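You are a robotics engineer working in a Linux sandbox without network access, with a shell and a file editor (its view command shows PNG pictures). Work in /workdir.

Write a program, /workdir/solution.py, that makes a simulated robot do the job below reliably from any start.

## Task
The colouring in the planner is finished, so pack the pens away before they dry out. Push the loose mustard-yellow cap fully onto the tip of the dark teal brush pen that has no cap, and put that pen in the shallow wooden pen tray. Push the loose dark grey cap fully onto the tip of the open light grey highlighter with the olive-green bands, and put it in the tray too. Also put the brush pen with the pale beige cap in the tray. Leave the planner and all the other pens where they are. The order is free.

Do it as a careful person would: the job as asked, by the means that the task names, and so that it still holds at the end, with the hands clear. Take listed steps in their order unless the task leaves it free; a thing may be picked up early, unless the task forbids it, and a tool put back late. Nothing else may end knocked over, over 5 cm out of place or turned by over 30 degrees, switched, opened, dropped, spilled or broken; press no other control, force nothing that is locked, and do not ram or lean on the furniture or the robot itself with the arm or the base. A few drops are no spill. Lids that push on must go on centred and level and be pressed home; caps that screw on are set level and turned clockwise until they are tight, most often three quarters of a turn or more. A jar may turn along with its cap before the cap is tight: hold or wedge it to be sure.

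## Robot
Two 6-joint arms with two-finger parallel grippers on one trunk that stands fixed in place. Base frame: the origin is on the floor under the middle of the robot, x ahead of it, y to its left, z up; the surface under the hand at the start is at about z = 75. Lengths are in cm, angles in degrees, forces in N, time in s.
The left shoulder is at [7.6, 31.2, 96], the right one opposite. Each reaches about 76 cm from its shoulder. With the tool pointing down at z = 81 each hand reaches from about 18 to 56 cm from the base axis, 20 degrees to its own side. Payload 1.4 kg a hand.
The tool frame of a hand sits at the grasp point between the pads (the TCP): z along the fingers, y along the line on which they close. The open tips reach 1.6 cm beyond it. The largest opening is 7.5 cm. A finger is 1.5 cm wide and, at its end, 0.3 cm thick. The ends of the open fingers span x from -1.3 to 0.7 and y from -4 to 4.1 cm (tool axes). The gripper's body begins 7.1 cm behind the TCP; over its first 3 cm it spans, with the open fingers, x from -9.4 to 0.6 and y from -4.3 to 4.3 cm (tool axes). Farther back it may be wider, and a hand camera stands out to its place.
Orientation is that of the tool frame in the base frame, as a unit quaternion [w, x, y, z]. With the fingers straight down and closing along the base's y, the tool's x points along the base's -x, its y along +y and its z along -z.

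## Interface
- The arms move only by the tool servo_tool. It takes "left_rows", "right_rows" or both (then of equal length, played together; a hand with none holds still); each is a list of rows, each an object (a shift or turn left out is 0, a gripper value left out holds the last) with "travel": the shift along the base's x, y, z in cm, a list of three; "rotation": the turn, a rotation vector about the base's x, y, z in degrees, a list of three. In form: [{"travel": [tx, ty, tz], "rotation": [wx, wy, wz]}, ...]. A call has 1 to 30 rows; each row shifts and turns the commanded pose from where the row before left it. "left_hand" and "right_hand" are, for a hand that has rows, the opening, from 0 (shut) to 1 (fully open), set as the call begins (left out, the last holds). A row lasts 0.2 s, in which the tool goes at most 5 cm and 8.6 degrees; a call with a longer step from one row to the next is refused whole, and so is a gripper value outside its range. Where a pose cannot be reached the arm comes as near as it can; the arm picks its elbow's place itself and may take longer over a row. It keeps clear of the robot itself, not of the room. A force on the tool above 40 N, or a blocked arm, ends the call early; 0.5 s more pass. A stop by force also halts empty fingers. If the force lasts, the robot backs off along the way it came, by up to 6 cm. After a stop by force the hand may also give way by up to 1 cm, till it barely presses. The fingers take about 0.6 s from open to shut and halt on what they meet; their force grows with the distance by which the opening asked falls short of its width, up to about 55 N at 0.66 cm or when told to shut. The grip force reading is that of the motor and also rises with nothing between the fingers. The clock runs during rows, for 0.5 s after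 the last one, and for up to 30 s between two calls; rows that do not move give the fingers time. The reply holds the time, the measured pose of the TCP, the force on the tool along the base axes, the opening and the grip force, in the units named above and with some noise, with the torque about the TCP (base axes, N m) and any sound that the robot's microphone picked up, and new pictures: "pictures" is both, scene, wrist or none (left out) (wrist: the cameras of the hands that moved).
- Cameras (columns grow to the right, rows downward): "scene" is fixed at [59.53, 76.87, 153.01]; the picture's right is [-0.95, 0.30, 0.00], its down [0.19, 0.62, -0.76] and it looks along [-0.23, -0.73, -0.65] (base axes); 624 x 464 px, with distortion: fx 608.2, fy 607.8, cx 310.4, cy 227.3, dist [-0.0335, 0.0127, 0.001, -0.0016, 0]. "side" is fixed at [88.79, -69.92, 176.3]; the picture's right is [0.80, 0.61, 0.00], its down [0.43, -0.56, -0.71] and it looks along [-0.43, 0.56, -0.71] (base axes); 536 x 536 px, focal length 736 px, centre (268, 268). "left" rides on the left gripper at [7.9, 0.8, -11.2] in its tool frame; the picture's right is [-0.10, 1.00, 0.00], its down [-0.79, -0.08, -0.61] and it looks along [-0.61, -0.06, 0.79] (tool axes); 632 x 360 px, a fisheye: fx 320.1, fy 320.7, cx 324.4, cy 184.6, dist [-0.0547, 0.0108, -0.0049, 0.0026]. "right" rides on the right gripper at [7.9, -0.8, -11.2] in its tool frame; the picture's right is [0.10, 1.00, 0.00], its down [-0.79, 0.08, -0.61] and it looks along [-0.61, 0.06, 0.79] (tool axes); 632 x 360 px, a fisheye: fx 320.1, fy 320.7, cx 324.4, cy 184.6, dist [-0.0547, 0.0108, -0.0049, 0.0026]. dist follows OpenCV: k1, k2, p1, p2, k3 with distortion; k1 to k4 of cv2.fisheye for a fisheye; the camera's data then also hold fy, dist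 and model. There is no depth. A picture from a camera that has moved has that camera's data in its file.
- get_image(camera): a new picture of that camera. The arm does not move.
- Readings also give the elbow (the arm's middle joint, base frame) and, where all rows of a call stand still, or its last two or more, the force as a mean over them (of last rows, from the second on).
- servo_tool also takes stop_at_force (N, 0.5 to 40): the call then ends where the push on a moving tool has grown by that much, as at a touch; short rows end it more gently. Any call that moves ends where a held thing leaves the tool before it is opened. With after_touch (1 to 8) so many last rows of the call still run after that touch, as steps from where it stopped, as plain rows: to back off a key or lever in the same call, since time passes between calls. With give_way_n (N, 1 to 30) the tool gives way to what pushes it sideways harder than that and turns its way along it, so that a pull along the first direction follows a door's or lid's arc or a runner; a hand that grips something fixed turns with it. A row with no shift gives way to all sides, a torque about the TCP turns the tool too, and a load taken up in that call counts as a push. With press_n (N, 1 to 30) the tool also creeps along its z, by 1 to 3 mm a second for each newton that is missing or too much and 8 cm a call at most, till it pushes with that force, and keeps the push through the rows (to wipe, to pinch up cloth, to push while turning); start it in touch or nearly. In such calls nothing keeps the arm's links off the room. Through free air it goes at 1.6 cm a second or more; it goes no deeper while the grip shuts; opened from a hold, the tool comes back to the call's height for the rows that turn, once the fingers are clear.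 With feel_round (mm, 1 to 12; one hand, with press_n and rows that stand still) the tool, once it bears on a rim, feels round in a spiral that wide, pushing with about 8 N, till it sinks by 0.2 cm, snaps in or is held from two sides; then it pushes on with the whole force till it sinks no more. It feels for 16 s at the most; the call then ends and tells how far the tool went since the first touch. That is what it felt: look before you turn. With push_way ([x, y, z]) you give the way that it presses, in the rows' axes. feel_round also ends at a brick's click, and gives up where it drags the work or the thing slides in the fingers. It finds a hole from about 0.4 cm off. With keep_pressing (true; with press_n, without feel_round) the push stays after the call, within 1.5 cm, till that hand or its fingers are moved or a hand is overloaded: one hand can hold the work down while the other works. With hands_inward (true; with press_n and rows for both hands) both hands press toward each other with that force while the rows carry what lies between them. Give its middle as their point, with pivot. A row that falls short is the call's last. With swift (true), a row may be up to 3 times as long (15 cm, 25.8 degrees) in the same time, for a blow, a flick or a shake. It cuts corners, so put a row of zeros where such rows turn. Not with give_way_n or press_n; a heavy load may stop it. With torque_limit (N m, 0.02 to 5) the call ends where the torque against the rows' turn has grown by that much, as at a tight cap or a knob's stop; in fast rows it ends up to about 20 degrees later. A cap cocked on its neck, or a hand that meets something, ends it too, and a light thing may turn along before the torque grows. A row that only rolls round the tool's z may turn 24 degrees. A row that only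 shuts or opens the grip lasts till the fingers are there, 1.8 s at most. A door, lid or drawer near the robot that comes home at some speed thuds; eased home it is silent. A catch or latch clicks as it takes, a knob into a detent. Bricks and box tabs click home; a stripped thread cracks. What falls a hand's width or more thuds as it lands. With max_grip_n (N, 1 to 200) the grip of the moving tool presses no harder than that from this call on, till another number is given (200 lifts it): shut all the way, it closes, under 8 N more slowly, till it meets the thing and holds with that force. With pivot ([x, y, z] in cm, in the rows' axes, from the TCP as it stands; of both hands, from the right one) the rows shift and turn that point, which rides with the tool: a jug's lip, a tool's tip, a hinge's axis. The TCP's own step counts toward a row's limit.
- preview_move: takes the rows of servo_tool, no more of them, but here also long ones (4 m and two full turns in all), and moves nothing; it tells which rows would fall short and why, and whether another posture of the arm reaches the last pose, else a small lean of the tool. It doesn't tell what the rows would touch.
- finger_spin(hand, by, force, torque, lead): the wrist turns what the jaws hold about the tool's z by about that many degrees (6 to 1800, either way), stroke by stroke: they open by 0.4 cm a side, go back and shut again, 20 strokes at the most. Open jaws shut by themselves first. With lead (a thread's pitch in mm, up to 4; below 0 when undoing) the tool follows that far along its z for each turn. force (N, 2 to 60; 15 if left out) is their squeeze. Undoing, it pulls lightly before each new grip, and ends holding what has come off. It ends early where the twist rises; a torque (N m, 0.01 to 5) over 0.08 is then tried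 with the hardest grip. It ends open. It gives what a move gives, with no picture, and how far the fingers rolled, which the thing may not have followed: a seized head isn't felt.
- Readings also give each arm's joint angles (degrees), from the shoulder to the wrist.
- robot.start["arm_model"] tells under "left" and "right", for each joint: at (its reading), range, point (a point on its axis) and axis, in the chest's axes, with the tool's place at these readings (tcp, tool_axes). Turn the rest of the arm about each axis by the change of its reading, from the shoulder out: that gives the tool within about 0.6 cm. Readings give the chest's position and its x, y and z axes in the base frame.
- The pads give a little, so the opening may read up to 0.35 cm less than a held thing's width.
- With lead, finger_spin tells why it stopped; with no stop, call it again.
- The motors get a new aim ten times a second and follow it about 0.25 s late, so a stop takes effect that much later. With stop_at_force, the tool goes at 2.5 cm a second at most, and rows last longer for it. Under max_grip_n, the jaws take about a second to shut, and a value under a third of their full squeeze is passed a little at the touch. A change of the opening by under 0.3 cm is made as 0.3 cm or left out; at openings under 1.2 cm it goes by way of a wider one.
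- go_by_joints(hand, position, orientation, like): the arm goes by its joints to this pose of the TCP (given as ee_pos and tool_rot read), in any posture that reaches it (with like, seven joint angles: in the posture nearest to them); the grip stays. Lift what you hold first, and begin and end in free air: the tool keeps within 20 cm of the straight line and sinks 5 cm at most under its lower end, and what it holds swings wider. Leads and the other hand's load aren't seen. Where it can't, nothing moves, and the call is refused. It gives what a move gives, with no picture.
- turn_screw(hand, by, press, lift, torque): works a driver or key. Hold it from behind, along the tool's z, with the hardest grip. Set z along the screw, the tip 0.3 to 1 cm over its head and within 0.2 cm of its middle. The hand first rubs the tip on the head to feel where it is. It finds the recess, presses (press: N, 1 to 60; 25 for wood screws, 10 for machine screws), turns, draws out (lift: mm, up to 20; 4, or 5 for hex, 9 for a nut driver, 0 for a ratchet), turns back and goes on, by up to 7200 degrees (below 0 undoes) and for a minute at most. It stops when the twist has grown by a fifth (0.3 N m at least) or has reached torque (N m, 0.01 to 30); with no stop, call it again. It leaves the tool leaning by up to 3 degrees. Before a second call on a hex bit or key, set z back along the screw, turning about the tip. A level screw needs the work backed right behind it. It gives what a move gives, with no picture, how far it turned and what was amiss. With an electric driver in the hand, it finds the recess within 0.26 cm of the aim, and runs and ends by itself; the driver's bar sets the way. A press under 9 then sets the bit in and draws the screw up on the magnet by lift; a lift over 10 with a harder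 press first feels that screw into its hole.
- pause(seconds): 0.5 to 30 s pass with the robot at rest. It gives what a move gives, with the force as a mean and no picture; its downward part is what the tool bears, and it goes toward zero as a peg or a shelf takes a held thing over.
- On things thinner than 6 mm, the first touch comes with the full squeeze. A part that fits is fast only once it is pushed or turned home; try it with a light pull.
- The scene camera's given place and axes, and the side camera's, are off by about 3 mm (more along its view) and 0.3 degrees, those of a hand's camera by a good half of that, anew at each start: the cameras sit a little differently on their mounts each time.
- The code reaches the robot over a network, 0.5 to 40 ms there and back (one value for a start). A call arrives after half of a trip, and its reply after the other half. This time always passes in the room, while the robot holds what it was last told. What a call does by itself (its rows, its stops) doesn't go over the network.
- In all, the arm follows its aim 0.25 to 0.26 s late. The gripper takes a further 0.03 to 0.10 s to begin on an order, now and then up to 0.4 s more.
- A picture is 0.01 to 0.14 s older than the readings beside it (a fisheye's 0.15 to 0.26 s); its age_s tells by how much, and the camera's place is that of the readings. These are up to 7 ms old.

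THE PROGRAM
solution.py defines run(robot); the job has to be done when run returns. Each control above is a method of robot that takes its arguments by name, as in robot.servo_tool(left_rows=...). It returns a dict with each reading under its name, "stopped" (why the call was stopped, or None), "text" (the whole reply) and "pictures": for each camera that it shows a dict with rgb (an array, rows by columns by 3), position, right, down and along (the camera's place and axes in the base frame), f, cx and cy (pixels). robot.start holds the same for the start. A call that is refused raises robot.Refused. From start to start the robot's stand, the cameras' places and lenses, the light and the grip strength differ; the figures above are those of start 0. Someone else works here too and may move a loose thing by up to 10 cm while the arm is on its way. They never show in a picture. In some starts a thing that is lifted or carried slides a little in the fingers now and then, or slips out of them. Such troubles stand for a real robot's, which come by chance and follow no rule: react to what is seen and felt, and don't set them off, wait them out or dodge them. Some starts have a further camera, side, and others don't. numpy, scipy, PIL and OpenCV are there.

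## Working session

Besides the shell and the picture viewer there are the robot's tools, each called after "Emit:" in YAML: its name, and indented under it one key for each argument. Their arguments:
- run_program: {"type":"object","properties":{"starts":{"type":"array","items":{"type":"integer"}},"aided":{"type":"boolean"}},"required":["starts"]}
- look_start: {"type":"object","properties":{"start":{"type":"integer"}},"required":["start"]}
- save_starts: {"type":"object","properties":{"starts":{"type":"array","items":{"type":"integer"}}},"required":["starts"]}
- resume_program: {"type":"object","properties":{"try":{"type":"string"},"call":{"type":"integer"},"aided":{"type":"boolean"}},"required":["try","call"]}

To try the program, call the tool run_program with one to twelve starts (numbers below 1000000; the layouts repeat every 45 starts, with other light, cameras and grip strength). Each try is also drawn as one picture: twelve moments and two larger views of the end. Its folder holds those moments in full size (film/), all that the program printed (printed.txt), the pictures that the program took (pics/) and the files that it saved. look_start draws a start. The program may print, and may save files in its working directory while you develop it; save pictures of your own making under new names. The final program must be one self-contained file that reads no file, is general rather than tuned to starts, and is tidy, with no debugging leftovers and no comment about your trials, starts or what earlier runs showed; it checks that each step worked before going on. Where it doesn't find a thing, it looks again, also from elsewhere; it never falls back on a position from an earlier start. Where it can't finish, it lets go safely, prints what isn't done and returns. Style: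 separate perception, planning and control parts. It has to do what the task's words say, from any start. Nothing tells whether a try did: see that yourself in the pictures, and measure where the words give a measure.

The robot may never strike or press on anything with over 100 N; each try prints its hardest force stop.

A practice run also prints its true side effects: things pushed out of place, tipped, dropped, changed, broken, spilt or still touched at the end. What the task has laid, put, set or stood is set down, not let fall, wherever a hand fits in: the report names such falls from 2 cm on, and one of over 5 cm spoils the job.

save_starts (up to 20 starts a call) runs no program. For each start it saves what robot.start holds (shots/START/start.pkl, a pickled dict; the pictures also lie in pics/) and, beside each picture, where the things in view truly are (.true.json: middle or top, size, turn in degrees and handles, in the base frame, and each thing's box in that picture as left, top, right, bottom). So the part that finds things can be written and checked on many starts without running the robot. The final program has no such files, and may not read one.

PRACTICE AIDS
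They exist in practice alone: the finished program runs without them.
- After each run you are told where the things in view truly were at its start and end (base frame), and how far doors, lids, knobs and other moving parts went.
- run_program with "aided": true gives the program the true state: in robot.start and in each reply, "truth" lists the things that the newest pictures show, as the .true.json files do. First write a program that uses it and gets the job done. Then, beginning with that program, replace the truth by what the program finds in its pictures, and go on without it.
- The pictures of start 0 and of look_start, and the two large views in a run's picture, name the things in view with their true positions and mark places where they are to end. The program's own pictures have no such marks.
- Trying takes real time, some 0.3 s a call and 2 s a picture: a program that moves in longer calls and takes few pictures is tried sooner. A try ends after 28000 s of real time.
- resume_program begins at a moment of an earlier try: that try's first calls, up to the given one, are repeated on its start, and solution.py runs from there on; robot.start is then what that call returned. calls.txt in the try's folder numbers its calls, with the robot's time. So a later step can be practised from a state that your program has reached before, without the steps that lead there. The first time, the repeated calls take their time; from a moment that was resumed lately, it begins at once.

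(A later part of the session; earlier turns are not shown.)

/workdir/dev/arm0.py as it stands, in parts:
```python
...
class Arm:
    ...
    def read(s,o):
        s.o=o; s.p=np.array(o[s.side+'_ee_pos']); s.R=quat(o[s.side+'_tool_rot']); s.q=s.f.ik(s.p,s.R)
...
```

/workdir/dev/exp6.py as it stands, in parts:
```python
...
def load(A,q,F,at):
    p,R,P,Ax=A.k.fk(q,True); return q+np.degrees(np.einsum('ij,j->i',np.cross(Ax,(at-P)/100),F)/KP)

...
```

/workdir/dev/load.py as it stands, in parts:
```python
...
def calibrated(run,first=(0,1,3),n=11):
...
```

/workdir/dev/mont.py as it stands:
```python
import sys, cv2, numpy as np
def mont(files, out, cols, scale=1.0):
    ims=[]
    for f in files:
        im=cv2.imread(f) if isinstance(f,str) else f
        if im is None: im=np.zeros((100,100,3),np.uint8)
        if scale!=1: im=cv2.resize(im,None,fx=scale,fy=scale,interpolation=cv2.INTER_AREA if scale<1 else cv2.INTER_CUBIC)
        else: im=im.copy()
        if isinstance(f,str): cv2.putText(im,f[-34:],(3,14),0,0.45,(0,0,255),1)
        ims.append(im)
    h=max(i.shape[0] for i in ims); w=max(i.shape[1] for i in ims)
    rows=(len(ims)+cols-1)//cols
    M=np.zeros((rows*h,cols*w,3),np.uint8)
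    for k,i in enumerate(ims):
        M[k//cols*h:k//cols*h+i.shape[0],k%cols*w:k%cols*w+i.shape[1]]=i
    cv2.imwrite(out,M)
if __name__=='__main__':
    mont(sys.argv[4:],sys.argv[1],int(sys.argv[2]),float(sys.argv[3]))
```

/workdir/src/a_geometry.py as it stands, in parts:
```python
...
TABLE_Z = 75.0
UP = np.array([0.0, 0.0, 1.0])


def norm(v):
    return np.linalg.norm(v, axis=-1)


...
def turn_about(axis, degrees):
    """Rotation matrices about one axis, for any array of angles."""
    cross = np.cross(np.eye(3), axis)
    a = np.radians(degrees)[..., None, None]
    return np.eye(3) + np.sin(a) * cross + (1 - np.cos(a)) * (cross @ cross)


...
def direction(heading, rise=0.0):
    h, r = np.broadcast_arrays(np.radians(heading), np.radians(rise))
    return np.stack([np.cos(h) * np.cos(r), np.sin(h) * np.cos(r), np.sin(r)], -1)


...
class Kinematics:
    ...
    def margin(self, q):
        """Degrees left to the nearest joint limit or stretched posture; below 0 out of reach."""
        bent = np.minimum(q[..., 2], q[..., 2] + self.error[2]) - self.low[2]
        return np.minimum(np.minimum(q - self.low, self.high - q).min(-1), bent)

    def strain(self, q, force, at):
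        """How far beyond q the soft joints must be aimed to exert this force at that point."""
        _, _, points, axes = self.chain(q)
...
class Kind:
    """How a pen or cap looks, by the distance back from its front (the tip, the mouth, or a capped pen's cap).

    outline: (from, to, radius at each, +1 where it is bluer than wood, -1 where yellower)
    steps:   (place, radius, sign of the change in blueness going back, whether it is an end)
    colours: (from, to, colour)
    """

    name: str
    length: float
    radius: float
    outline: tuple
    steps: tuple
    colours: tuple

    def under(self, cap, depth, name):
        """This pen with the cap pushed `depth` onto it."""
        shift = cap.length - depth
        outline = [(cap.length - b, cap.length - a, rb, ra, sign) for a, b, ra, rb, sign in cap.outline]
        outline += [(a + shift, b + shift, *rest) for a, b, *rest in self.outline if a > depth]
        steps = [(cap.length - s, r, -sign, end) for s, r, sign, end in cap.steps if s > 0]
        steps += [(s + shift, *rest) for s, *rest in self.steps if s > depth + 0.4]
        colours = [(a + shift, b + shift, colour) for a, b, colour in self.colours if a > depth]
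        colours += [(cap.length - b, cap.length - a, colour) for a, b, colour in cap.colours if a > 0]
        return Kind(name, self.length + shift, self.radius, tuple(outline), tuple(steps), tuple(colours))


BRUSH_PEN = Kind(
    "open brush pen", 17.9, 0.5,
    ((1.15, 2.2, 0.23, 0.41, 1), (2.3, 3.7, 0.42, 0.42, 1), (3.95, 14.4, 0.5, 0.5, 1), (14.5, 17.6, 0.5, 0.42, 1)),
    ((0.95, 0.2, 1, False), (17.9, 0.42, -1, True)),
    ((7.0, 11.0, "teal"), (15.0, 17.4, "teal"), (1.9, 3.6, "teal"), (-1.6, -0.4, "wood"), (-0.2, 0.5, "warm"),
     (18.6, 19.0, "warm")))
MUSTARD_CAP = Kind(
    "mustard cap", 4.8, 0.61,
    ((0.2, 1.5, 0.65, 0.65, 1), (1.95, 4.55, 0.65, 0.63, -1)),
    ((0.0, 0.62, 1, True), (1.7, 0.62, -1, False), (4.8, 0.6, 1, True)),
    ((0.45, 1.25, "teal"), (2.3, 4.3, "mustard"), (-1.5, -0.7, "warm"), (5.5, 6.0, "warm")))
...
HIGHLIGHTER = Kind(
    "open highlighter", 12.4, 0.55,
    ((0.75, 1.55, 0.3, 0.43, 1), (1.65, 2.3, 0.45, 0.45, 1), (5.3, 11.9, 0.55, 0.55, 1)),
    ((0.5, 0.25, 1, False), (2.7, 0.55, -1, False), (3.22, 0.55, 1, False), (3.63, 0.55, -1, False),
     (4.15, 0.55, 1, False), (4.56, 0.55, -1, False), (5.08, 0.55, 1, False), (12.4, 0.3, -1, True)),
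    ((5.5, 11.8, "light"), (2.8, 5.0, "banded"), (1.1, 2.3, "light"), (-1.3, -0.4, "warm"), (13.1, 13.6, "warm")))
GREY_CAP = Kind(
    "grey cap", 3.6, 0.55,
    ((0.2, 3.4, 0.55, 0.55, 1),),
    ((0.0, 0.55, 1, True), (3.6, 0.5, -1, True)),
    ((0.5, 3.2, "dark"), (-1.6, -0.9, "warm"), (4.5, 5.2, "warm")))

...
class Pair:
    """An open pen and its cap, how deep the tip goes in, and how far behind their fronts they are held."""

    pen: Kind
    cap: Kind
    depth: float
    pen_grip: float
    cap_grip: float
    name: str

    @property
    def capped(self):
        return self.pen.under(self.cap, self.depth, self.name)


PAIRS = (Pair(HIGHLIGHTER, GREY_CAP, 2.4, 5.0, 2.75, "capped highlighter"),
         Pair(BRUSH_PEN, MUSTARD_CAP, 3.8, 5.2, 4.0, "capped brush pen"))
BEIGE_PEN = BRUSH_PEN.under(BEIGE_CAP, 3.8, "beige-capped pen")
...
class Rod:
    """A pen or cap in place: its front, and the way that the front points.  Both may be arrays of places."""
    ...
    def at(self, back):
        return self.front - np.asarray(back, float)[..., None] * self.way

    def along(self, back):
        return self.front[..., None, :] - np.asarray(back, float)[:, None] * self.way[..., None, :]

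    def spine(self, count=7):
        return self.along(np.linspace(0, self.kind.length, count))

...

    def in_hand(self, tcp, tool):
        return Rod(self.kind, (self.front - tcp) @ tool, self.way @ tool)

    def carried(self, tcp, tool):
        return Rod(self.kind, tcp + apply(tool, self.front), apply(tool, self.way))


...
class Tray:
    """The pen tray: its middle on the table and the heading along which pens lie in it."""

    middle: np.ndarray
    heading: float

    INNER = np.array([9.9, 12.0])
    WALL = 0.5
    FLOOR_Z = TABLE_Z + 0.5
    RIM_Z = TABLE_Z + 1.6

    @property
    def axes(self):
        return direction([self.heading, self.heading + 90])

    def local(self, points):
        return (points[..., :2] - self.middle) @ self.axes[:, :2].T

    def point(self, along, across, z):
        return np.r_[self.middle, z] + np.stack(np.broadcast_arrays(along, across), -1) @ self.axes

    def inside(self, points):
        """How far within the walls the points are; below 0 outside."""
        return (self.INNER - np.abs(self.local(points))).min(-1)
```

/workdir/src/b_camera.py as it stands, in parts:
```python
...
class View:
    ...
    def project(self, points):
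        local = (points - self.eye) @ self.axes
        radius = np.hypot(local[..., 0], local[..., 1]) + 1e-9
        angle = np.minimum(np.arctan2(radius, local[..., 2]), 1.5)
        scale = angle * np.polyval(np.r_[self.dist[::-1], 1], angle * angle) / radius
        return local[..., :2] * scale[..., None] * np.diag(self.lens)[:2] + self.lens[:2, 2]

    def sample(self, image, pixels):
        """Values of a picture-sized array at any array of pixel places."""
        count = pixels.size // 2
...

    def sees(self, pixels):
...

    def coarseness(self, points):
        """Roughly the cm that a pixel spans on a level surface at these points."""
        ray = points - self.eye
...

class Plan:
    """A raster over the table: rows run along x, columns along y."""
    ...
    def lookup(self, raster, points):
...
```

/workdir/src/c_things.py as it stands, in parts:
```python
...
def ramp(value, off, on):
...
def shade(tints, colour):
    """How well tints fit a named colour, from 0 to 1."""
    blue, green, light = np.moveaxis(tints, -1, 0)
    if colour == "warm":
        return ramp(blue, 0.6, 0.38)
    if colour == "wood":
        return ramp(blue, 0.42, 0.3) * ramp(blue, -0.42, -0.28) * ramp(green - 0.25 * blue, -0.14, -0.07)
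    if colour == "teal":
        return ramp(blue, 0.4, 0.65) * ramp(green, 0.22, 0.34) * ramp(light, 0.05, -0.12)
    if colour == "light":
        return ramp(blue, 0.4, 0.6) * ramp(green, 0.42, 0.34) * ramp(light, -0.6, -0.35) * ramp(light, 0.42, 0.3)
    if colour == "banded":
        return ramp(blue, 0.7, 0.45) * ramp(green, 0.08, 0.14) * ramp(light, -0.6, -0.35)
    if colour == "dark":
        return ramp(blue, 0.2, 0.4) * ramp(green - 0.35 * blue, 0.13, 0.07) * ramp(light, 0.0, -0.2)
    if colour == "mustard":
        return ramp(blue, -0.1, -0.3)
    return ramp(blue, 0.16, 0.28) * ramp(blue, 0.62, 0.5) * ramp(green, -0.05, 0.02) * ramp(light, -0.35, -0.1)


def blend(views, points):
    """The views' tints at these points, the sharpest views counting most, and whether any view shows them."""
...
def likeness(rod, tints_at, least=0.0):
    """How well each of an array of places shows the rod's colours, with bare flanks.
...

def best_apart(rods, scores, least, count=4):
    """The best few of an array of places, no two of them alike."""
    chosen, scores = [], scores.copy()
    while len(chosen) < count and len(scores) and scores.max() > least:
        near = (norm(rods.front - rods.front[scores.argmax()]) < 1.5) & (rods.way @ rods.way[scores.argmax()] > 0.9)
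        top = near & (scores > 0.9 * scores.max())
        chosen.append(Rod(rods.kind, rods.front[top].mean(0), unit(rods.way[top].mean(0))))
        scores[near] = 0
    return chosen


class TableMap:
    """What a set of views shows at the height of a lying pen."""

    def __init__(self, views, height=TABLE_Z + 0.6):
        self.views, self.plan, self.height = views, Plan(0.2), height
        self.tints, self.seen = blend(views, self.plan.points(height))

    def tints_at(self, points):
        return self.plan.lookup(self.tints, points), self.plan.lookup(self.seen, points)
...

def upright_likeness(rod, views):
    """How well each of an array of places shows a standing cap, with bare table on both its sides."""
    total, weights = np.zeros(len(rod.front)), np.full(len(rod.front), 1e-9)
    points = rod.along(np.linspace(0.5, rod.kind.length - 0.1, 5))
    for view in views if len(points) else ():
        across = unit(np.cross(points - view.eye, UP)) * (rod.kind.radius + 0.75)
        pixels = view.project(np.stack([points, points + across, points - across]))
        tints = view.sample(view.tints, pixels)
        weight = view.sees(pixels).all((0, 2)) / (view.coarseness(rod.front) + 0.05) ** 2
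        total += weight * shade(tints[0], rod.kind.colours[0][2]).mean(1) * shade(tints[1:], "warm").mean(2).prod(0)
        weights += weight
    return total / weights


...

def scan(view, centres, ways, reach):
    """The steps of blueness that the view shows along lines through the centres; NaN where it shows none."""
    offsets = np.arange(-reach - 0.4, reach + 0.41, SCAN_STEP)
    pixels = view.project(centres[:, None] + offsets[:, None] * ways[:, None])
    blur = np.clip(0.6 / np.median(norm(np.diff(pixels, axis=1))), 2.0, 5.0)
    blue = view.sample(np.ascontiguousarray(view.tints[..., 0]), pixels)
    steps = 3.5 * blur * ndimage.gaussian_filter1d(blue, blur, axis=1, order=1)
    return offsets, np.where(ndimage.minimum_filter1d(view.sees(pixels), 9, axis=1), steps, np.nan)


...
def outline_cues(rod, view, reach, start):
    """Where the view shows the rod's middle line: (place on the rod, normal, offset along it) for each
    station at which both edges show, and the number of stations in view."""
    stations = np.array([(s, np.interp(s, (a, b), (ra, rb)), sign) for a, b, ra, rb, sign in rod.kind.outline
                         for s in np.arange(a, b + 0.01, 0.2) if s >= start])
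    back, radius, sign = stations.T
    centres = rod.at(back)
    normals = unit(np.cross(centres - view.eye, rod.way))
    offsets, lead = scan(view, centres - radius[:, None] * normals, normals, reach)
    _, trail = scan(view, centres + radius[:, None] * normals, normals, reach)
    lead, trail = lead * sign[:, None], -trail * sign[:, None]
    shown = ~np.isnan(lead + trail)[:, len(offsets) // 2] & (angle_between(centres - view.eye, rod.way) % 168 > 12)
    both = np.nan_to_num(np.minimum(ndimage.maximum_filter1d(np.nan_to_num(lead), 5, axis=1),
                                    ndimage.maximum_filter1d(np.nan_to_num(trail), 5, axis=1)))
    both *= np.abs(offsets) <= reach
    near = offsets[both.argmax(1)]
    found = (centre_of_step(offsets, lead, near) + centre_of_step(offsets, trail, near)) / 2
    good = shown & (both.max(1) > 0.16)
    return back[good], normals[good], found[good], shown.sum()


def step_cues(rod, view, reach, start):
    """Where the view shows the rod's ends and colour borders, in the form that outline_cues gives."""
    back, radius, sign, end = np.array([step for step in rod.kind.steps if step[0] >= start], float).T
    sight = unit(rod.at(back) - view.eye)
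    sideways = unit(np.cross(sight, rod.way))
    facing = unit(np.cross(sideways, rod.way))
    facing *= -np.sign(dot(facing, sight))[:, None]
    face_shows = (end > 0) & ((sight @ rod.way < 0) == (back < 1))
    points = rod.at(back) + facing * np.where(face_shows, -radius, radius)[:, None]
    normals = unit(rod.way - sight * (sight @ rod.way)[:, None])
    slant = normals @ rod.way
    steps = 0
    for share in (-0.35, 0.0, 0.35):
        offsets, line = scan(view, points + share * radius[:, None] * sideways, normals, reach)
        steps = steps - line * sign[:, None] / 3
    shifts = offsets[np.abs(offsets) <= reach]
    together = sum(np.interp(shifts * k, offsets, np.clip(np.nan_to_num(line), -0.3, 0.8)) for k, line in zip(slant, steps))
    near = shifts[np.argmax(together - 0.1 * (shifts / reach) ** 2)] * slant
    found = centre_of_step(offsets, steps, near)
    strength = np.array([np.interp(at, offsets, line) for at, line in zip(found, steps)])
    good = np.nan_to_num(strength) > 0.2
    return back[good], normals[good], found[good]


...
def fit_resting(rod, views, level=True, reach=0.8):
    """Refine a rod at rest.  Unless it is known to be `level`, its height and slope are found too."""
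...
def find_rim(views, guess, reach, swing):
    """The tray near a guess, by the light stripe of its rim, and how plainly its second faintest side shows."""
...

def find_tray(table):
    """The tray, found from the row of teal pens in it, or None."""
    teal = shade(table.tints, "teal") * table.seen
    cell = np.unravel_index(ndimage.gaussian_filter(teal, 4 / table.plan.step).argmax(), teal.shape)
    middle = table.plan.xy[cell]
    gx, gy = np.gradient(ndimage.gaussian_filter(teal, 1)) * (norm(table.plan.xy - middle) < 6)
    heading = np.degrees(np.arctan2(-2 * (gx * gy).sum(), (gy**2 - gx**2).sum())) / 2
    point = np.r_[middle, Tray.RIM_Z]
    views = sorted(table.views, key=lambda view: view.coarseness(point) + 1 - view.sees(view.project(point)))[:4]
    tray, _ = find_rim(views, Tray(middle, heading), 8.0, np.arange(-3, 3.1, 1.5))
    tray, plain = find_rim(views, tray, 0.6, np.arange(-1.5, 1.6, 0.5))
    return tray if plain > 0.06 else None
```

View /workdir/out/a.png

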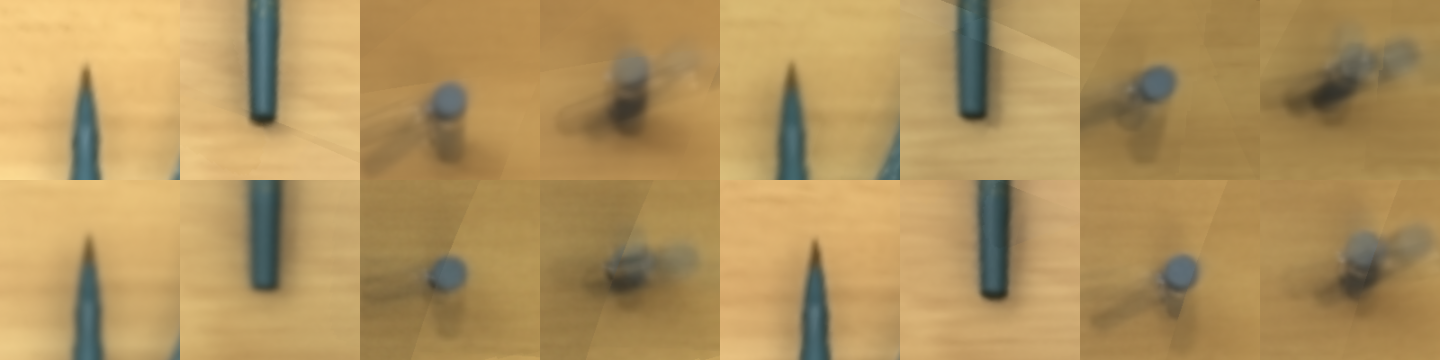

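```bash
cd /workdir; python3 - <<'EOF'
import re
p='src/c_things.py'; s=open(p).read()
a=s.index('class TableMap:'); b=s.index('def upright_likeness')
s=s[:a]+s[b:]
s=s.replace('''def best_apart(rods, scores, least, count=4):''','''def best_apart(rods, scores, least, count=6):''')
s=s.replace("near = (norm(rods.front - rods.front[scores.argmax()]) < 1.5) & (rods.way @ rods.way[scores.argmax()] > 0.9)",
"near = (norm(rods.front - rods.front[scores.argmax()]) < 2.5) & (rods.way @ rods.way[scores.argmax()] > 0.8)")
a=s.index('def find_tray(table)')
s=s[:a]+'''def points_forward(rod, views):
    """Whether an open pen shows slimmer at its supposed tip than at its other end."""
    first, last, slim, full, _ = rod.kind.outline[0]
    if full - slim < 0.1:
        return True
    back = np.r_[np.linspace(first, last, 5), rod.kind.length - 0.3 - np.linspace(0, 1, 5)]
    tints, seen = blend(views, rod.at(back)[:, None] + np.linspace(-0.7, 0.7, 15)[:, None] * np.cross(rod.way, UP))
    bulk = np.clip(tints[..., 0], 0, 1).sum(1)
    return not seen.all() or bulk[:5].mean() < bulk[5:].mean()


def recognise(rod, views, level=True):
    """A resting rod refined by the views, and how surely they show it there, from 0 to 1."""
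    fit = fit_resting(rod, views, level)
    if not fit.good or not points_forward(fit.rod, views):
        return fit.rod, 0.0
    rods = Rod(rod.kind, fit.rod.front[None], fit.rod.way[None])
    alike = upright_likeness(rods, views) if rod.standing else likeness(rods, lambda points: blend(views, points))
    return fit.rod, fit.support * alike[0]


class TableMap:
    """What a set of views shows at the height of a lying pen."""

    HEIGHT = TABLE_Z + 0.6

    def __init__(self, views):
        self.views, self.plan = views, Plan(0.2)
        self.tints, self.seen = blend(views, self.plan.points(self.HEIGHT))
        wood = ndimage.binary_opening((shade(self.tints, "wood") > 0.5) & self.seen, np.ones((5, 5)))
        patches, _ = ndimage.label(wood)
        self.bare = wood & (np.bincount(patches.ravel())[patches] * self.plan.step**2 > 40)
        self.on_table = ndimage.distance_transform_edt(~self.bare) * self.plan.step < 1.6

    def tints_at(self, points):
        return self.plan.lookup(self.tints, points), self.plan.lookup(self.seen, points)

    def lying(self, kind, allowed):
        """Rough places at which a thing of this kind may lie."""
        first, last, colour = kind.colours[0]
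        seeds = self.plan.points(self.HEIGHT)[(shade(self.tints, colour) > 0.6) & self.seen & allowed]
        seeds = seeds[::len(seeds) // 6000 + 1]
        ways = direction(np.arange(0, 360, 2 if kind.length > 10 else 6))
        fronts = seeds[:, None] + ways * (first + last) / 2
        rods = Rod(kind, fronts.reshape(-1, 3), np.tile(ways, (len(seeds), 1)))
        likely = shade(self.tints_at(rods.at(first))[0], colour) * shade(self.tints_at(rods.at(last))[0], colour) > 0.1
        rods = Rod(kind, rods.front[likely], rods.way[likely])
        return best_apart(rods, likeness(rods, self.tints_at, 0.2), 0.2)

    def standing(self, kind, allowed):
        """Rough places at which a cap of this kind may stand on its mouth."""
        tops = self.plan.points(TABLE_Z + kind.length - 0.2)
        tints, seen = blend(self.views, tops)
        fronts = tops[(shade(tints, kind.colours[0][2]) > 0.4) & seen & allowed] - (kind.length - 0.2) * UP
        rods = Rod(kind, fronts, np.tile(DOWN, (len(fronts), 1)))
        return best_apart(rods, upright_likeness(rods, self.views), 0.2)

    def find(self, kind, tray):
        """The thing of this kind, anywhere but among the pens that lay in the tray already, or None."""
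        allowed = self.on_table & ~tray.taken(self.plan.xy)
        guesses = self.lying(kind, allowed) + (self.standing(kind, allowed) if kind is GREY_CAP else [])
        found = [recognise(guess, self.views, level=False) for guess in guesses]
        rod, sureness = max(found, key=lambda entry: entry[1], default=(None, 0.0))
        return rod if sureness > 0.25 else None

    def find_tray(self):
        """The tray, found from the row of teal pens in it, or None."""
        teal = shade(self.tints, "teal") * self.seen
        cell = np.unravel_index(ndimage.gaussian_filter(teal, 4 / self.plan.step).argmax(), teal.shape)
        row = np.r_[self.plan.xy[cell], Tray.RIM_Z]
        gx, gy = np.gradient(ndimage.gaussian_filter(teal, 1)) * (norm(self.plan.xy - row[:2]) < 6)
        heading = np.degrees(np.arctan2(-2 * (gx * gy).sum(), (gy**2 - gx**2).sum())) / 2
        views = sorted(self.views, key=lambda view: view.coarseness(row) + 1 - view.sees(view.project(row)))[:4]
        tray, _ = find_rim(views, Tray(row[:2], heading), 8.0, np.arange(-3, 3.1, 1.5))
        tray, plain = find_rim(views, tray, 0.6, np.arange(-1.5, 1.6, 0.5))
        if plain < 0.06:
            return None
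        if tray.local(row)[1] < 0:
            tray.heading += 180
        across = np.arange(-Tray.INNER[1], Tray.INNER[1], 0.1)
        points = tray.point(np.linspace(-6, 2, 17)[:, None], across, Tray.FLOOR_Z + 0.5)
        pens = shade(blend(views, points)[0], "teal").mean(0) > 0.5
        tray.edge = across[pens.argmax()] - 0.1
        return tray


class Scene:
    """What is known of the table: the tray, the job's things that are at rest, and the room among the others."""

    def __init__(self):
        self.tray, self.rods, self.plan = None, {}, Plan(0.2)
        self.bare = np.zeros(self.plan.shape, bool)
        self.spacing = np.zeros(self.plan.shape)

    def update(self, table, kinds):
        """Take in a new map, and seek the things of these kinds in it."""
        tray = table.find_tray()
        if tray is not None:
            self.move_tray(tray)
        if self.tray is None:
            return
        for kind in kinds:
            known = self.rods.get(kind)
            rod, sureness = recognise(known, table.views, level=False) if known else (None, 0.0)
            rod = rod if sureness > 0.25 else table.find(kind, self.tray)
            if rod is not None:
                self.rods[kind] = rod
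        points = self.plan.points(TABLE_Z)
        self.bare = np.where(table.seen, table.bare, self.bare) | (self.tray.inside(points) > -1.2)
        for rod in self.rods.values():
            self.bare |= rod.distance(points) < (2.5 if rod.standing else 0.9) - rod.kind.radius
        self.spacing = ndimage.distance_transform_edt(self.bare) * self.plan.step

    def move_tray(self, tray):
        """Note where the tray now is; what lay in it has gone along."""
        if self.tray is not None:
            tray.edge = self.tray.edge
            for kind, rod in self.rods.items():
                if self.tray.inside(rod.middle) > 0:
                    self.rods[kind] = rod.in_hand(*self.tray.frame).carried(*tray.frame)
        self.tray = tray

    def floor(self, points):
        return np.where(self.tray.inside(points) > 0, Tray.FLOOR_Z, TABLE_Z)

    def room(self, points, ignoring=None):
        """The level distance from each point to the nearest thing, wall or edge."""
        inside = self.tray.inside(points)
        within = np.minimum(inside, self.tray.edge - self.tray.local(points)[..., 1])
        room = np.where(inside > 0, within, np.minimum(self.plan.lookup(self.spacing, points), -inside - Tray.WALL))
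        for kind, rod in self.rods.items():
            if kind is not ignoring:
                room = np.minimum(room, rod.distance(points))
        return room

    def packed(self, kind):
        rod = self.rods.get(kind)
        return rod is not None and self.tray.inside(rod.spine()).min() > -0.15 and rod.spine()[:, 2].max() < Tray.RIM_Z
'''
open(p,'w').write(s)
p='src/a_geometry.py'; s=open(p).read()
s=s.replace('''UP = np.array([0.0, 0.0, 1.0])
''','''UP = np.array([0.0, 0.0, 1.0])
DOWN = np.array([1e-4, 0.0, -1.0])  # a hair off plumb, so that it has a heading
''')
s=s.replace('''    def in_hand(self, tcp, tool):''','''    def distance(self, points):
        """The level distance from the rod's surface to each point."""
        offset, run = (points - self.front)[..., :2], -self.kind.length * self.way[:2]
        share = np.clip(offset @ run / (run @ run + 1e-9), 0, 1)
        return norm(offset - share[..., None] * run) - self.kind.radius

    def in_hand(self, tcp, tool):''')
s=s.replace('''    """The pen tray: its middle on the table and the heading along which pens lie in it."""

    middle: np.ndarray
    heading: float
''','''    """The pen tray: its middle on the table, the heading along which pens lie in it,
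    and how far to the left of its middle the row of pens begins that lay in it already."""

    middle: np.ndarray
    heading: float
    edge: float = 0.0
''')
s=s.replace('''    def local(self, points):''','''    @property
    def frame(self):
        return np.r_[self.middle, TABLE_Z], turn_about(UP, np.float64(self.heading))

    def local(self, points):''')
s+='''

    def taken(self, points):
        return (self.inside(points) > -self.WALL) & (self.local(points)[..., 1] > self.edge - 0.3)
'''
s=s.replace('.min(-1)\n\n\n    def taken','.min(-1)\n\n    def taken')
open(p,'w').write(s)
EOF
cat > dev/t16.py <<'EOF'
exec(open('dev/load.py').read())
ims=[]
for run,sh in(('010_start0',(0,0)),('010_start5',(-5,-5)),('010_start6',(-10,0)),('010_start7',(-5,0))):
    log,K,V=calibrated(run); V=[v for i,v in enumerate(V) if i%11 in(0,1,2,3,4,5,8)]
    t=time.time(); T=TableMap(V); S=Scene(); S.update(T,[BRUSH_PEN,MUSTARD_CAP,BEIGE_PEN,HIGHLIGHTER,GREY_CAP,PAIRS[0].capped,PAIRS[1].capped])
    print(run,round(time.time()-t,1),'tray',S.tray.middle-sh,round(S.tray.heading,2),round(S.tray.edge,2))
    for k,r in S.rods.items(): print(f'  {k.name:20s}',r.middle-np.r_[sh,0],r.way,round(recognise(r,V)[1],2))
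    room=S.room(S.plan.points(75)); im=np.dstack([T.bare*120,np.clip(room*60,0,255),(room<=0)*150]).astype(np.uint8); ims.append(im[::-1,::-1])
    pickle.dump((S.tray.middle,S.tray.heading,S.tray.edge,{k.name:(r.front,r.way) for k,r in S.rods.items()},S.bare,S.spacing),open(f'out/scene_{run}.pkl','wb'))
mont(ims,'out/a.png',2)
EOF
python3 dev/t16.py
```

```text
010_start0 10.0 tray [37.8  0.2] 0.02 -2.2
  open brush pen       [54.17 21.17 75.55] [ 1. -0. -0.] 0.91
  mustard cap          [42.63 28.25 75.59] [ 1.    0.01 -0.02] 0.94
  beige-capped pen     [63.12 15.83 75.61] [ 0.91 -0.41  0.  ] 0.93
  open highlighter     [ 38.54 -22.86  75.59] [-1.    0.01 -0.  ] 1.0
010_start5 8.1 tray [38.2  0.5] -0.04 -2.3
  open brush pen       [54.16 21.57 75.55] [ 1.  0. -0.] 0.95
  mustard cap          [42.63 28.53 75.59] [1.   0.01 0.01] 0.9
  beige-capped pen     [63.11 16.39 75.58] [ 0.92 -0.4  -0.  ] 0.95
  open highlighter     [ 39.04 -22.56  75.63] [-1. -0.  0.] 1.0
  capped highlighter   [ 38.43 -22.55  75.62] [-1. -0. -0.] 0.39
010_start6 8.4 tray [38.09  0.2 ] -0.64 -2.2
  open brush pen       [54.37 21.09 75.54] [ 1.   -0.01 -0.  ] 0.94
  mustard cap          [42.96 28.18 75.57] [ 1.   -0.    0.02] 0.99
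  beige-capped pen     [63.39 15.76 75.58] [ 0.91 -0.41  0.  ] 0.96
  open highlighter     [ 38.79 -22.87  75.61] [-1.    0.01 -0.  ] 1.0
010_start7 9.1 tray [37.97 -0.2 ] 0.05 -2.2
  open brush pen       [54.2  20.83 75.57] [ 1. -0. -0.] 0.93
  mustard cap          [42.68 27.87 75.6 ] [1.   0.01 0.01] 0.99
  beige-capped pen     [63.22 15.55 75.64] [ 0.91 -0.41  0.01] 0.94
  open highlighter     [ 38.77 -23.27  75.61] [-1.  0. -0.] 1.0
```

View /workdir/out/a.png

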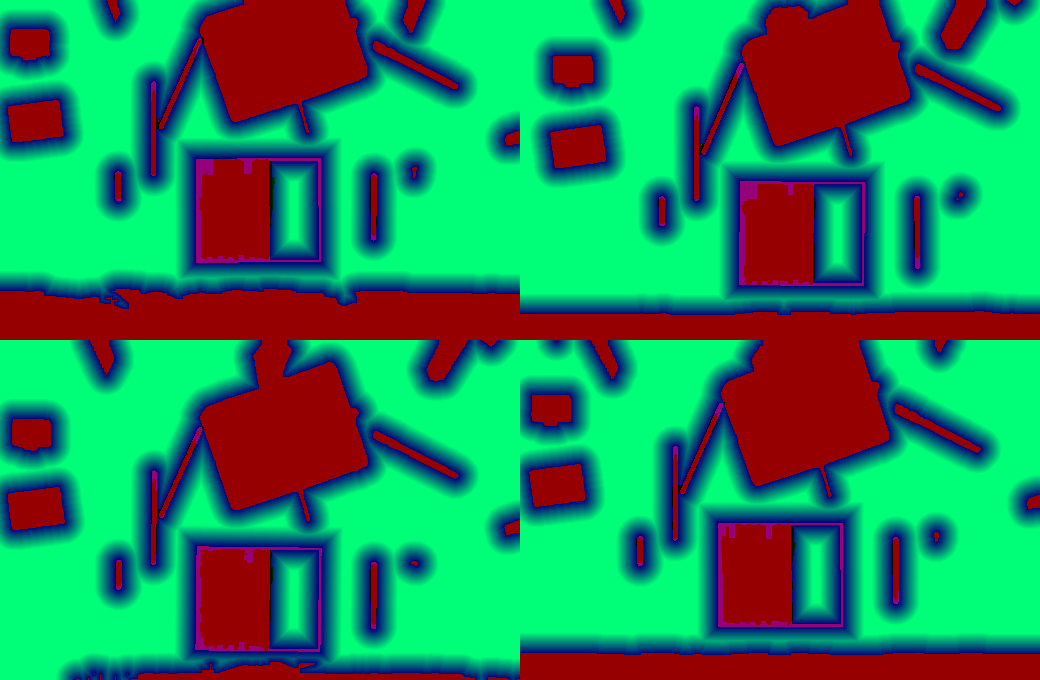

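```bash
cd /workdir; cat > dev/t19.py <<'EOF'
exec(open('dev/load.py').read())
ims=[]
for run,sh in(('010_start0',(0,0)),('010_start5',(-5,-5)),('010_start6',(-10,0)),('010_start7',(-5,0))):
    log,K,V=calibrated(run); V=[v for i,v in enumerate(V) if i%11 in(0,1,2,3,4,5,8)]
    T=TableMap(V)
    for y in(30,-30):
        t=T.tints_at(np.array([[x+sh[0],y,75] for x in np.arange(21,28,1.)]))[0]; print(t[:,0],t[:,1],t[:,2])
    C=T.standing(GREY_CAP,T.on_table); print([c.front-np.r_[sh,0] for c in C])
    r=Rod(GREY_CAP,np.r_[np.array([45,-30.9])+sh,75],DOWN); f=fit_resting(r,V); print(f.rod.front,f.support,f.lengths,f.anchors,upright_likeness(Rod(GREY_CAP,f.rod.front[None],f.rod.way[None]),V))
    for v in V[7:11]:
        print('   ',v.sample(v.tints,v.project(f.rod.along(np.linspace(.5,3.5,5)))).T.round(2).tolist()[0:3])
        im=cv2.resize(v.rgb[...,::-1],None,fx=5,fy=5,interpolation=cv2.INTER_CUBIC); c=(v.project(f.rod.middle)*5).astype(int)
        im=np.pad(im,((200,200),(200,200),(0,0))); ims.append(im[c[1]+40:c[1]+360,c[0]+120:c[0]+280])
    if run[-1]=='5': break
mont(ims,'out/a.png',8)
EOF
python3 dev/t19.py | sed -E 's/([0-9]\.[0-9]{2})[0-9]+/\1/g'
```

```text
[ 0.31  0.24  0.04  0.   -0.   -0.03 -0.05] [ 0.06  0.06  0.03  0.01  0.01 -0.01 -0.03] [-0.27 -0.15 -0.02 -0.01  0.02 -0.03 -0.07]
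[ 0.4   0.12 -0.01 -0.   -0.    0.03  0.02] [ 0.09  0.02 -0.02 -0.02 -0.02  0.01  0.01] [-0.15 -0.18 -0.24 -0.22 -0.22 -0.14 -0.13]
[array([20.73, -0.9 , 75.  ]), array([ 44.56, -30.92,  75.  ]), array([17.86, 30.84, 75.  ]), array([20.79,  2.24, 75.  ]), array([ 20.58, -44.77,  75.  ]), array([21.4, 45.7, 75. ])]
[ 44.67 -30.87  74.97] 0.35 [1.2 1.  0.  1.8 0.  0.  1.  0.8 1.2 0.  1.8 1.  1.  0. ] 9 [0.86]
    [[0.36, 0.41, 0.33, 0.55, 0.81], [0.10, 0.12, 0.09, 0.18, 0.30], [-1.13, -1.0, -0.56, -0.56, -0.28]]
    [[0.43, 0.41, 0.46, 0.76, 0.87], [0.12, 0.11, 0.14, 0.28, 0.33], [-0.87, -0.74, -0.46, -0.40, -0.23]]
    [[0.0, 0.0, 0.0, 0.0, 0.0], [0.0, 0.0, 0.0, 0.0, 0.0], [0.0, 0.0, 0.0, 0.0, 0.0]]
    [[0.37, 0.46, 0.38, 0.51, 0.81], [0.10, 0.15, 0.10, 0.15, 0.31], [-1.00, -0.85, -0.62, -0.46, -0.23]]
[ 0.41  0.37  0.01  0.01 -0.01 -0.03 -0.03] [ 0.1   0.08  0.01  0.   -0.   -0.03 -0.02] [-0.29 -0.34 -0.08 -0.18 -0.2  -0.27 -0.24]
[ 0.5   0.49 -0.04 -0.   -0.01  0.    0.03] [ 0.14  0.13 -0.02 -0.01 -0.02 -0.01  0.01] [ 0.01 -0.06 -0.18 -0.15 -0.17 -0.13 -0.09]
[array([21.41, 37.62, 75.  ]), array([21.35, 42.1 , 75.  ]), array([21.48, 34.11, 75.  ]), array([21.35, 45.84, 75.  ]), array([ 45.16, -30.69,  75.  ]), array([21.3, 48.2, 75. ])]
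[ 40.21 -35.48  74.97] 0.47 [1.  0.  0.  1.  0.  0.  1.4 3.2 2.4 0.  1.2 0.  1.  0. ] 7 [0.77]
    [[0.43, 0.51, 0.40, 0.67, 0.87], [0.12, 0.17, 0.10, 0.23, 0.33], [-0.95, -0.81, -0.46, -0.46, -0.15]]
    [[0.46, 0.37, 0.40, 0.80, 0.87], [0.12, 0.10, 0.11, 0.28, 0.34], [-0.87, -0.73, -0.52, -0.34, -0.36]]
    [[0.0, 0.0, 0.0, 0.0, 0.0], [0.0, 0.0, 0.0, 0.0, 0.0], [0.0, 0.0, 0.0, 0.0, 0.0]]
    [[0.31, 0.40, 0.36, 0.52, 0.83], [0.10, 0.12, 0.10, 0.15, 0.31], [-1.07, -0.91, -0.81, -0.5, -0.28]]
```

View /workdir/out/a.png

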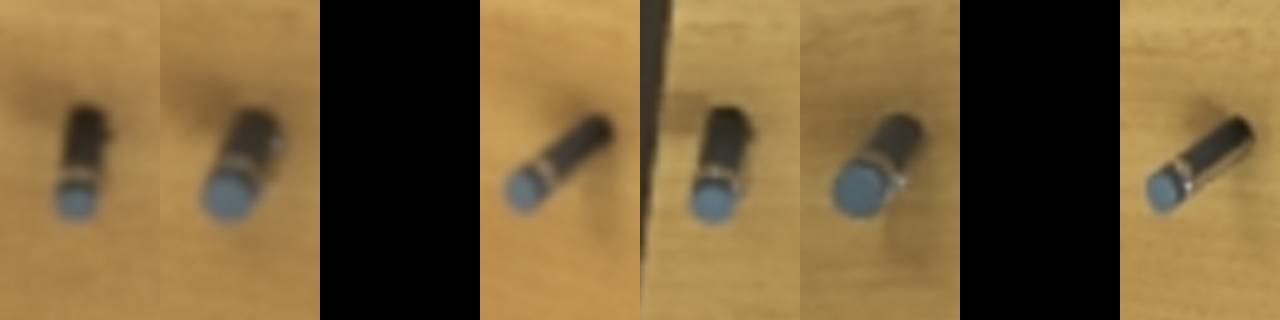

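```bash
cd /workdir; python3 - <<'EOF'
p='src/c_things.py'; s=open(p).read()
s=s.replace("ramp(blue, 0.42, 0.3) * ramp(blue, -0.42, -0.28)","ramp(blue, 0.27, 0.19) * ramp(blue, -0.42, -0.28)")
s=s.replace('''def scan(view, centres, ways, reach):
    """The steps of blueness that the view shows along lines through the centres; NaN where it shows none."""''','''def scan(view, kind, centres, ways, reach):
    """The steps from wood toward the kind's colour along lines through the centres; NaN where the view shows none."""''')
s=s.replace("blue = view.sample(np.ascontiguousarray(view.tints[..., 0]), pixels)","blue = view.sample(view.tints, pixels) @ [1.0, 0.0, -kind.darkness]")
s=s.replace("scan(view, centres - radius","scan(view, rod.kind, centres - radius").replace("scan(view, centres + radius","scan(view, rod.kind, centres + radius").replace("scan(view, points + share","scan(view, rod.kind, points + share")
open(p,'w').write(s)
p='src/a_geometry.py'; s=open(p).read()
s=s.replace('''    colours: (from, to, colour)
''','''    colours: (from, to, colour)
    darkness: how much being darker than wood counts as being bluer
''')
s=s.replace('''    colours: tuple
''','''    colours: tuple
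    darkness: float = 0.0
''')
s=s.replace('''    ((0.2, 3.4, 0.55, 0.55, 1),),''','''    ((0.2, 2.45, 0.55, 0.55, 1), (3.2, 3.45, 0.55, 0.55, 1)),''')
s=s.replace('''(4.5, 5.2, "warm")))''','''(4.5, 5.2, "warm")), 0.45)''')
s=s.replace("tuple(outline), tuple(steps), tuple(colours))","tuple(outline), tuple(steps), tuple(colours),\n                    cap.darkness / 2)")
open(p,'w').write(s)
EOF
python3 dev/t16.py | grep -v "brush\|mustard\|beige"; python3 dev/t19.py | grep -v '^ \|^\[ 0'
```

```text
010_start0 8.8 tray [37.8  0.2] 0.02 -2.2
  open highlighter     [ 38.54 -22.86  75.59] [-1.    0.01 -0.  ] 1.0
  grey cap             [ 44.64 -30.92  76.85] [ 0. -0. -1.] 0.87
010_start5 8.7 tray [38.2  0.5] -0.04 -2.3
  open highlighter     [ 39.04 -22.56  75.63] [-1. -0.  0.] 1.0
  grey cap             [ 45.22 -30.54  76.82] [ 0. -0. -1.] 0.69
  capped highlighter   [ 38.43 -22.55  75.61] [-1. -0. -0.] 0.42
010_start6 7.8 tray [38.09  0.2 ] -0.64 -2.2
  open highlighter     [ 38.79 -22.87  75.61] [-1.    0.01 -0.  ] 1.0
010_start7 7.5 tray [37.97 -0.2 ] 0.05 -2.2
  open highlighter     [ 38.77 -23.27  75.61] [-1.  0. -0.] 1.0
  grey cap             [ 44.92 -31.31  76.84] [ 0. -0. -1.] 0.6
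[array([20.74, -0.85, 75.  ]), array([ 44.56, -30.92,  75.  ]), array([20.79,  2.24, 75.  ]), array([ 20.58, -44.77,  75.  ]), array([21.4, 45.7, 75. ]), array([ 20.4, -47.2,  75. ])]
[ 44.65 -30.93  75.05] 0.9761904761904762 [2.8 2.8 0.  2.6 0.  0.  2.8 2.8 2.8 0.  2.8 2.4 2.8 0. ] 18 [0.87]
[array([21.48, 37.56, 75.  ]), array([21.45, 42.1 , 75.  ]), array([21.51, 34.06, 75.  ]), array([21.45, 45.85, 75.  ]), array([ 45.16, -30.69,  75.  ]), array([21.4 , 48.18, 75.  ])]
[ 40.23 -35.55  75.02] 0.9183673469387755 [2.8 0.  0.  1.4 0.  0.  2.8 2.8 2.8 0.  2.6 0.  2.8 0. ] 13 [0.78]
```

```bash
cd /workdir; python3 - <<'EOF'
p='src/c_things.py'; s=open(p).read()
s=s.replace('''        return ramp(blue, 0.27, 0.19) * ramp(blue, -0.42, -0.28) * ramp(green - 0.25 * blue, -0.14, -0.07)''',
'''        return ramp(blue, 0.27, 0.19) * ramp(blue, -0.42, -0.28) * ramp(green - 0.25 * blue, -0.14, -0.07) * ramp(light, -1, -0.8)''')
s=s.replace('shade(tints[1:], "warm").mean(2).prod(0)','shade(tints[1:], "wood").mean(2).prod(0)')
s=s.replace('''        return ramp(blue, 0.2, 0.4) * ramp(green - 0.35 * blue, 0.13, 0.07) * ramp(light, 0.0, -0.2)''',
'''        return ramp(blue - 0.45 * light, 0.4, 0.6) * ramp(green - 0.35 * blue, 0.13, 0.07) * ramp(light, 0.0, -0.2)''')
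s=s.replace('''        """The thing of this kind, anywhere but among the pens that lay in the tray already, or None."""''',
'''        """The likeliest thing of this kind outside the tray's own row of pens, and how surely it is one."""''')
s=s.replace('''        found = [recognise(guess, self.views, level=False) for guess in guesses]
        rod, sureness = max(found, key=lambda entry: entry[1], default=(None, 0.0))
        return rod if sureness > 0.25 else None
''','''        found = [recognise(guess, self.views, level=False) for guess in guesses]
        return max(found, key=lambda entry: entry[1], default=(None, 0.0))
''')
s=s.replace('''        for kind in kinds:
            known = self.rods.get(kind)
            rod, sureness = recognise(known, table.views, level=False) if known else (None, 0.0)
            rod = rod if sureness > 0.25 else table.find(kind, self.tray)
            if rod is not None:
                self.rods[kind] = rod
''','''        found, sure = [], []
        for kind in kinds:
            again = recognise(self.rods[kind], table.views, level=False) if kind in self.rods else (None, 0.0)
            found.append(again if again[1] > SURE else table.find(kind, self.tray))
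        for rod, sureness in sorted(found, key=lambda entry: -entry[1]):
            if sureness > SURE and all(other.distance(rod.middle) > 0 for other in sure):
                self.rods[rod.kind] = rod
                sure.append(rod)
''')
s=s.replace('''def recognise(rod''','''SURE = 0.25


def recognise(rod''')
open(p,'w').write(s)
EOF
python3 dev/t16.py | grep -v "brush\|mustard\|beige"; python3 dev/t19.py | grep -v '^ \|^\[ 0'
```

```text
010_start0 8.7 tray [37.8  0.2] 0.02 -2.2
  open highlighter     [ 38.54 -22.86  75.59] [-1.    0.01 -0.  ] 1.0
  grey cap             [ 44.64 -30.92  76.85] [ 0. -0. -1.] 0.95
010_start5 8.2 tray [38.2  0.5] -0.04 -2.3
  open highlighter     [ 39.04 -22.56  75.63] [-1. -0.  0.] 1.0
  grey cap             [ 45.22 -30.54  76.82] [ 0. -0. -1.] 0.81
010_start6 7.6 tray [38.09  0.2 ] -0.64 -2.2
  open highlighter     [ 38.79 -22.87  75.61] [-1.    0.01 -0.  ] 1.0
  grey cap             [ 44.86 -30.89  76.81] [ 0. -0. -1.] 0.65
010_start7 8.2 tray [37.97 -0.2 ] 0.05 -2.2
  open highlighter     [ 38.77 -23.27  75.61] [-1.  0. -0.] 1.0
  grey cap             [ 44.92 -31.31  76.84] [ 0. -0. -1.] 0.67
[array([ 44.6, -30.9,  75. ]), array([65.2, 14.4, 75. ]), array([57.4 , 17.89, 75.  ]), array([57.2, 21.6, 75. ]), array([62. , 15.8, 75. ]), array([56. , 21.6, 75. ])]
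[ 44.65 -30.93  75.05] 0.9761904761904762 [2.8 2.8 0.  2.6 0.  0.  2.8 2.8 2.8 0.  2.8 2.4 2.8 0. ] 18 [0.96]
[array([ 45.13, -30.62,  75.  ]), array([ 34.36, -23.  ,  75.  ]), array([57.2, 19.5, 75. ]), array([ 39.73, -22.8 ,  75.  ]), array([63.3, 15.5, 75. ]), array([65.07, 41.07, 75.  ])]
[ 40.23 -35.55  75.02] 0.9183673469387755 [2.8 0.  0.  1.4 0.  0.  2.8 2.8 2.8 0.  2.6 0.  2.8 0. ] 13 [0.92]
```

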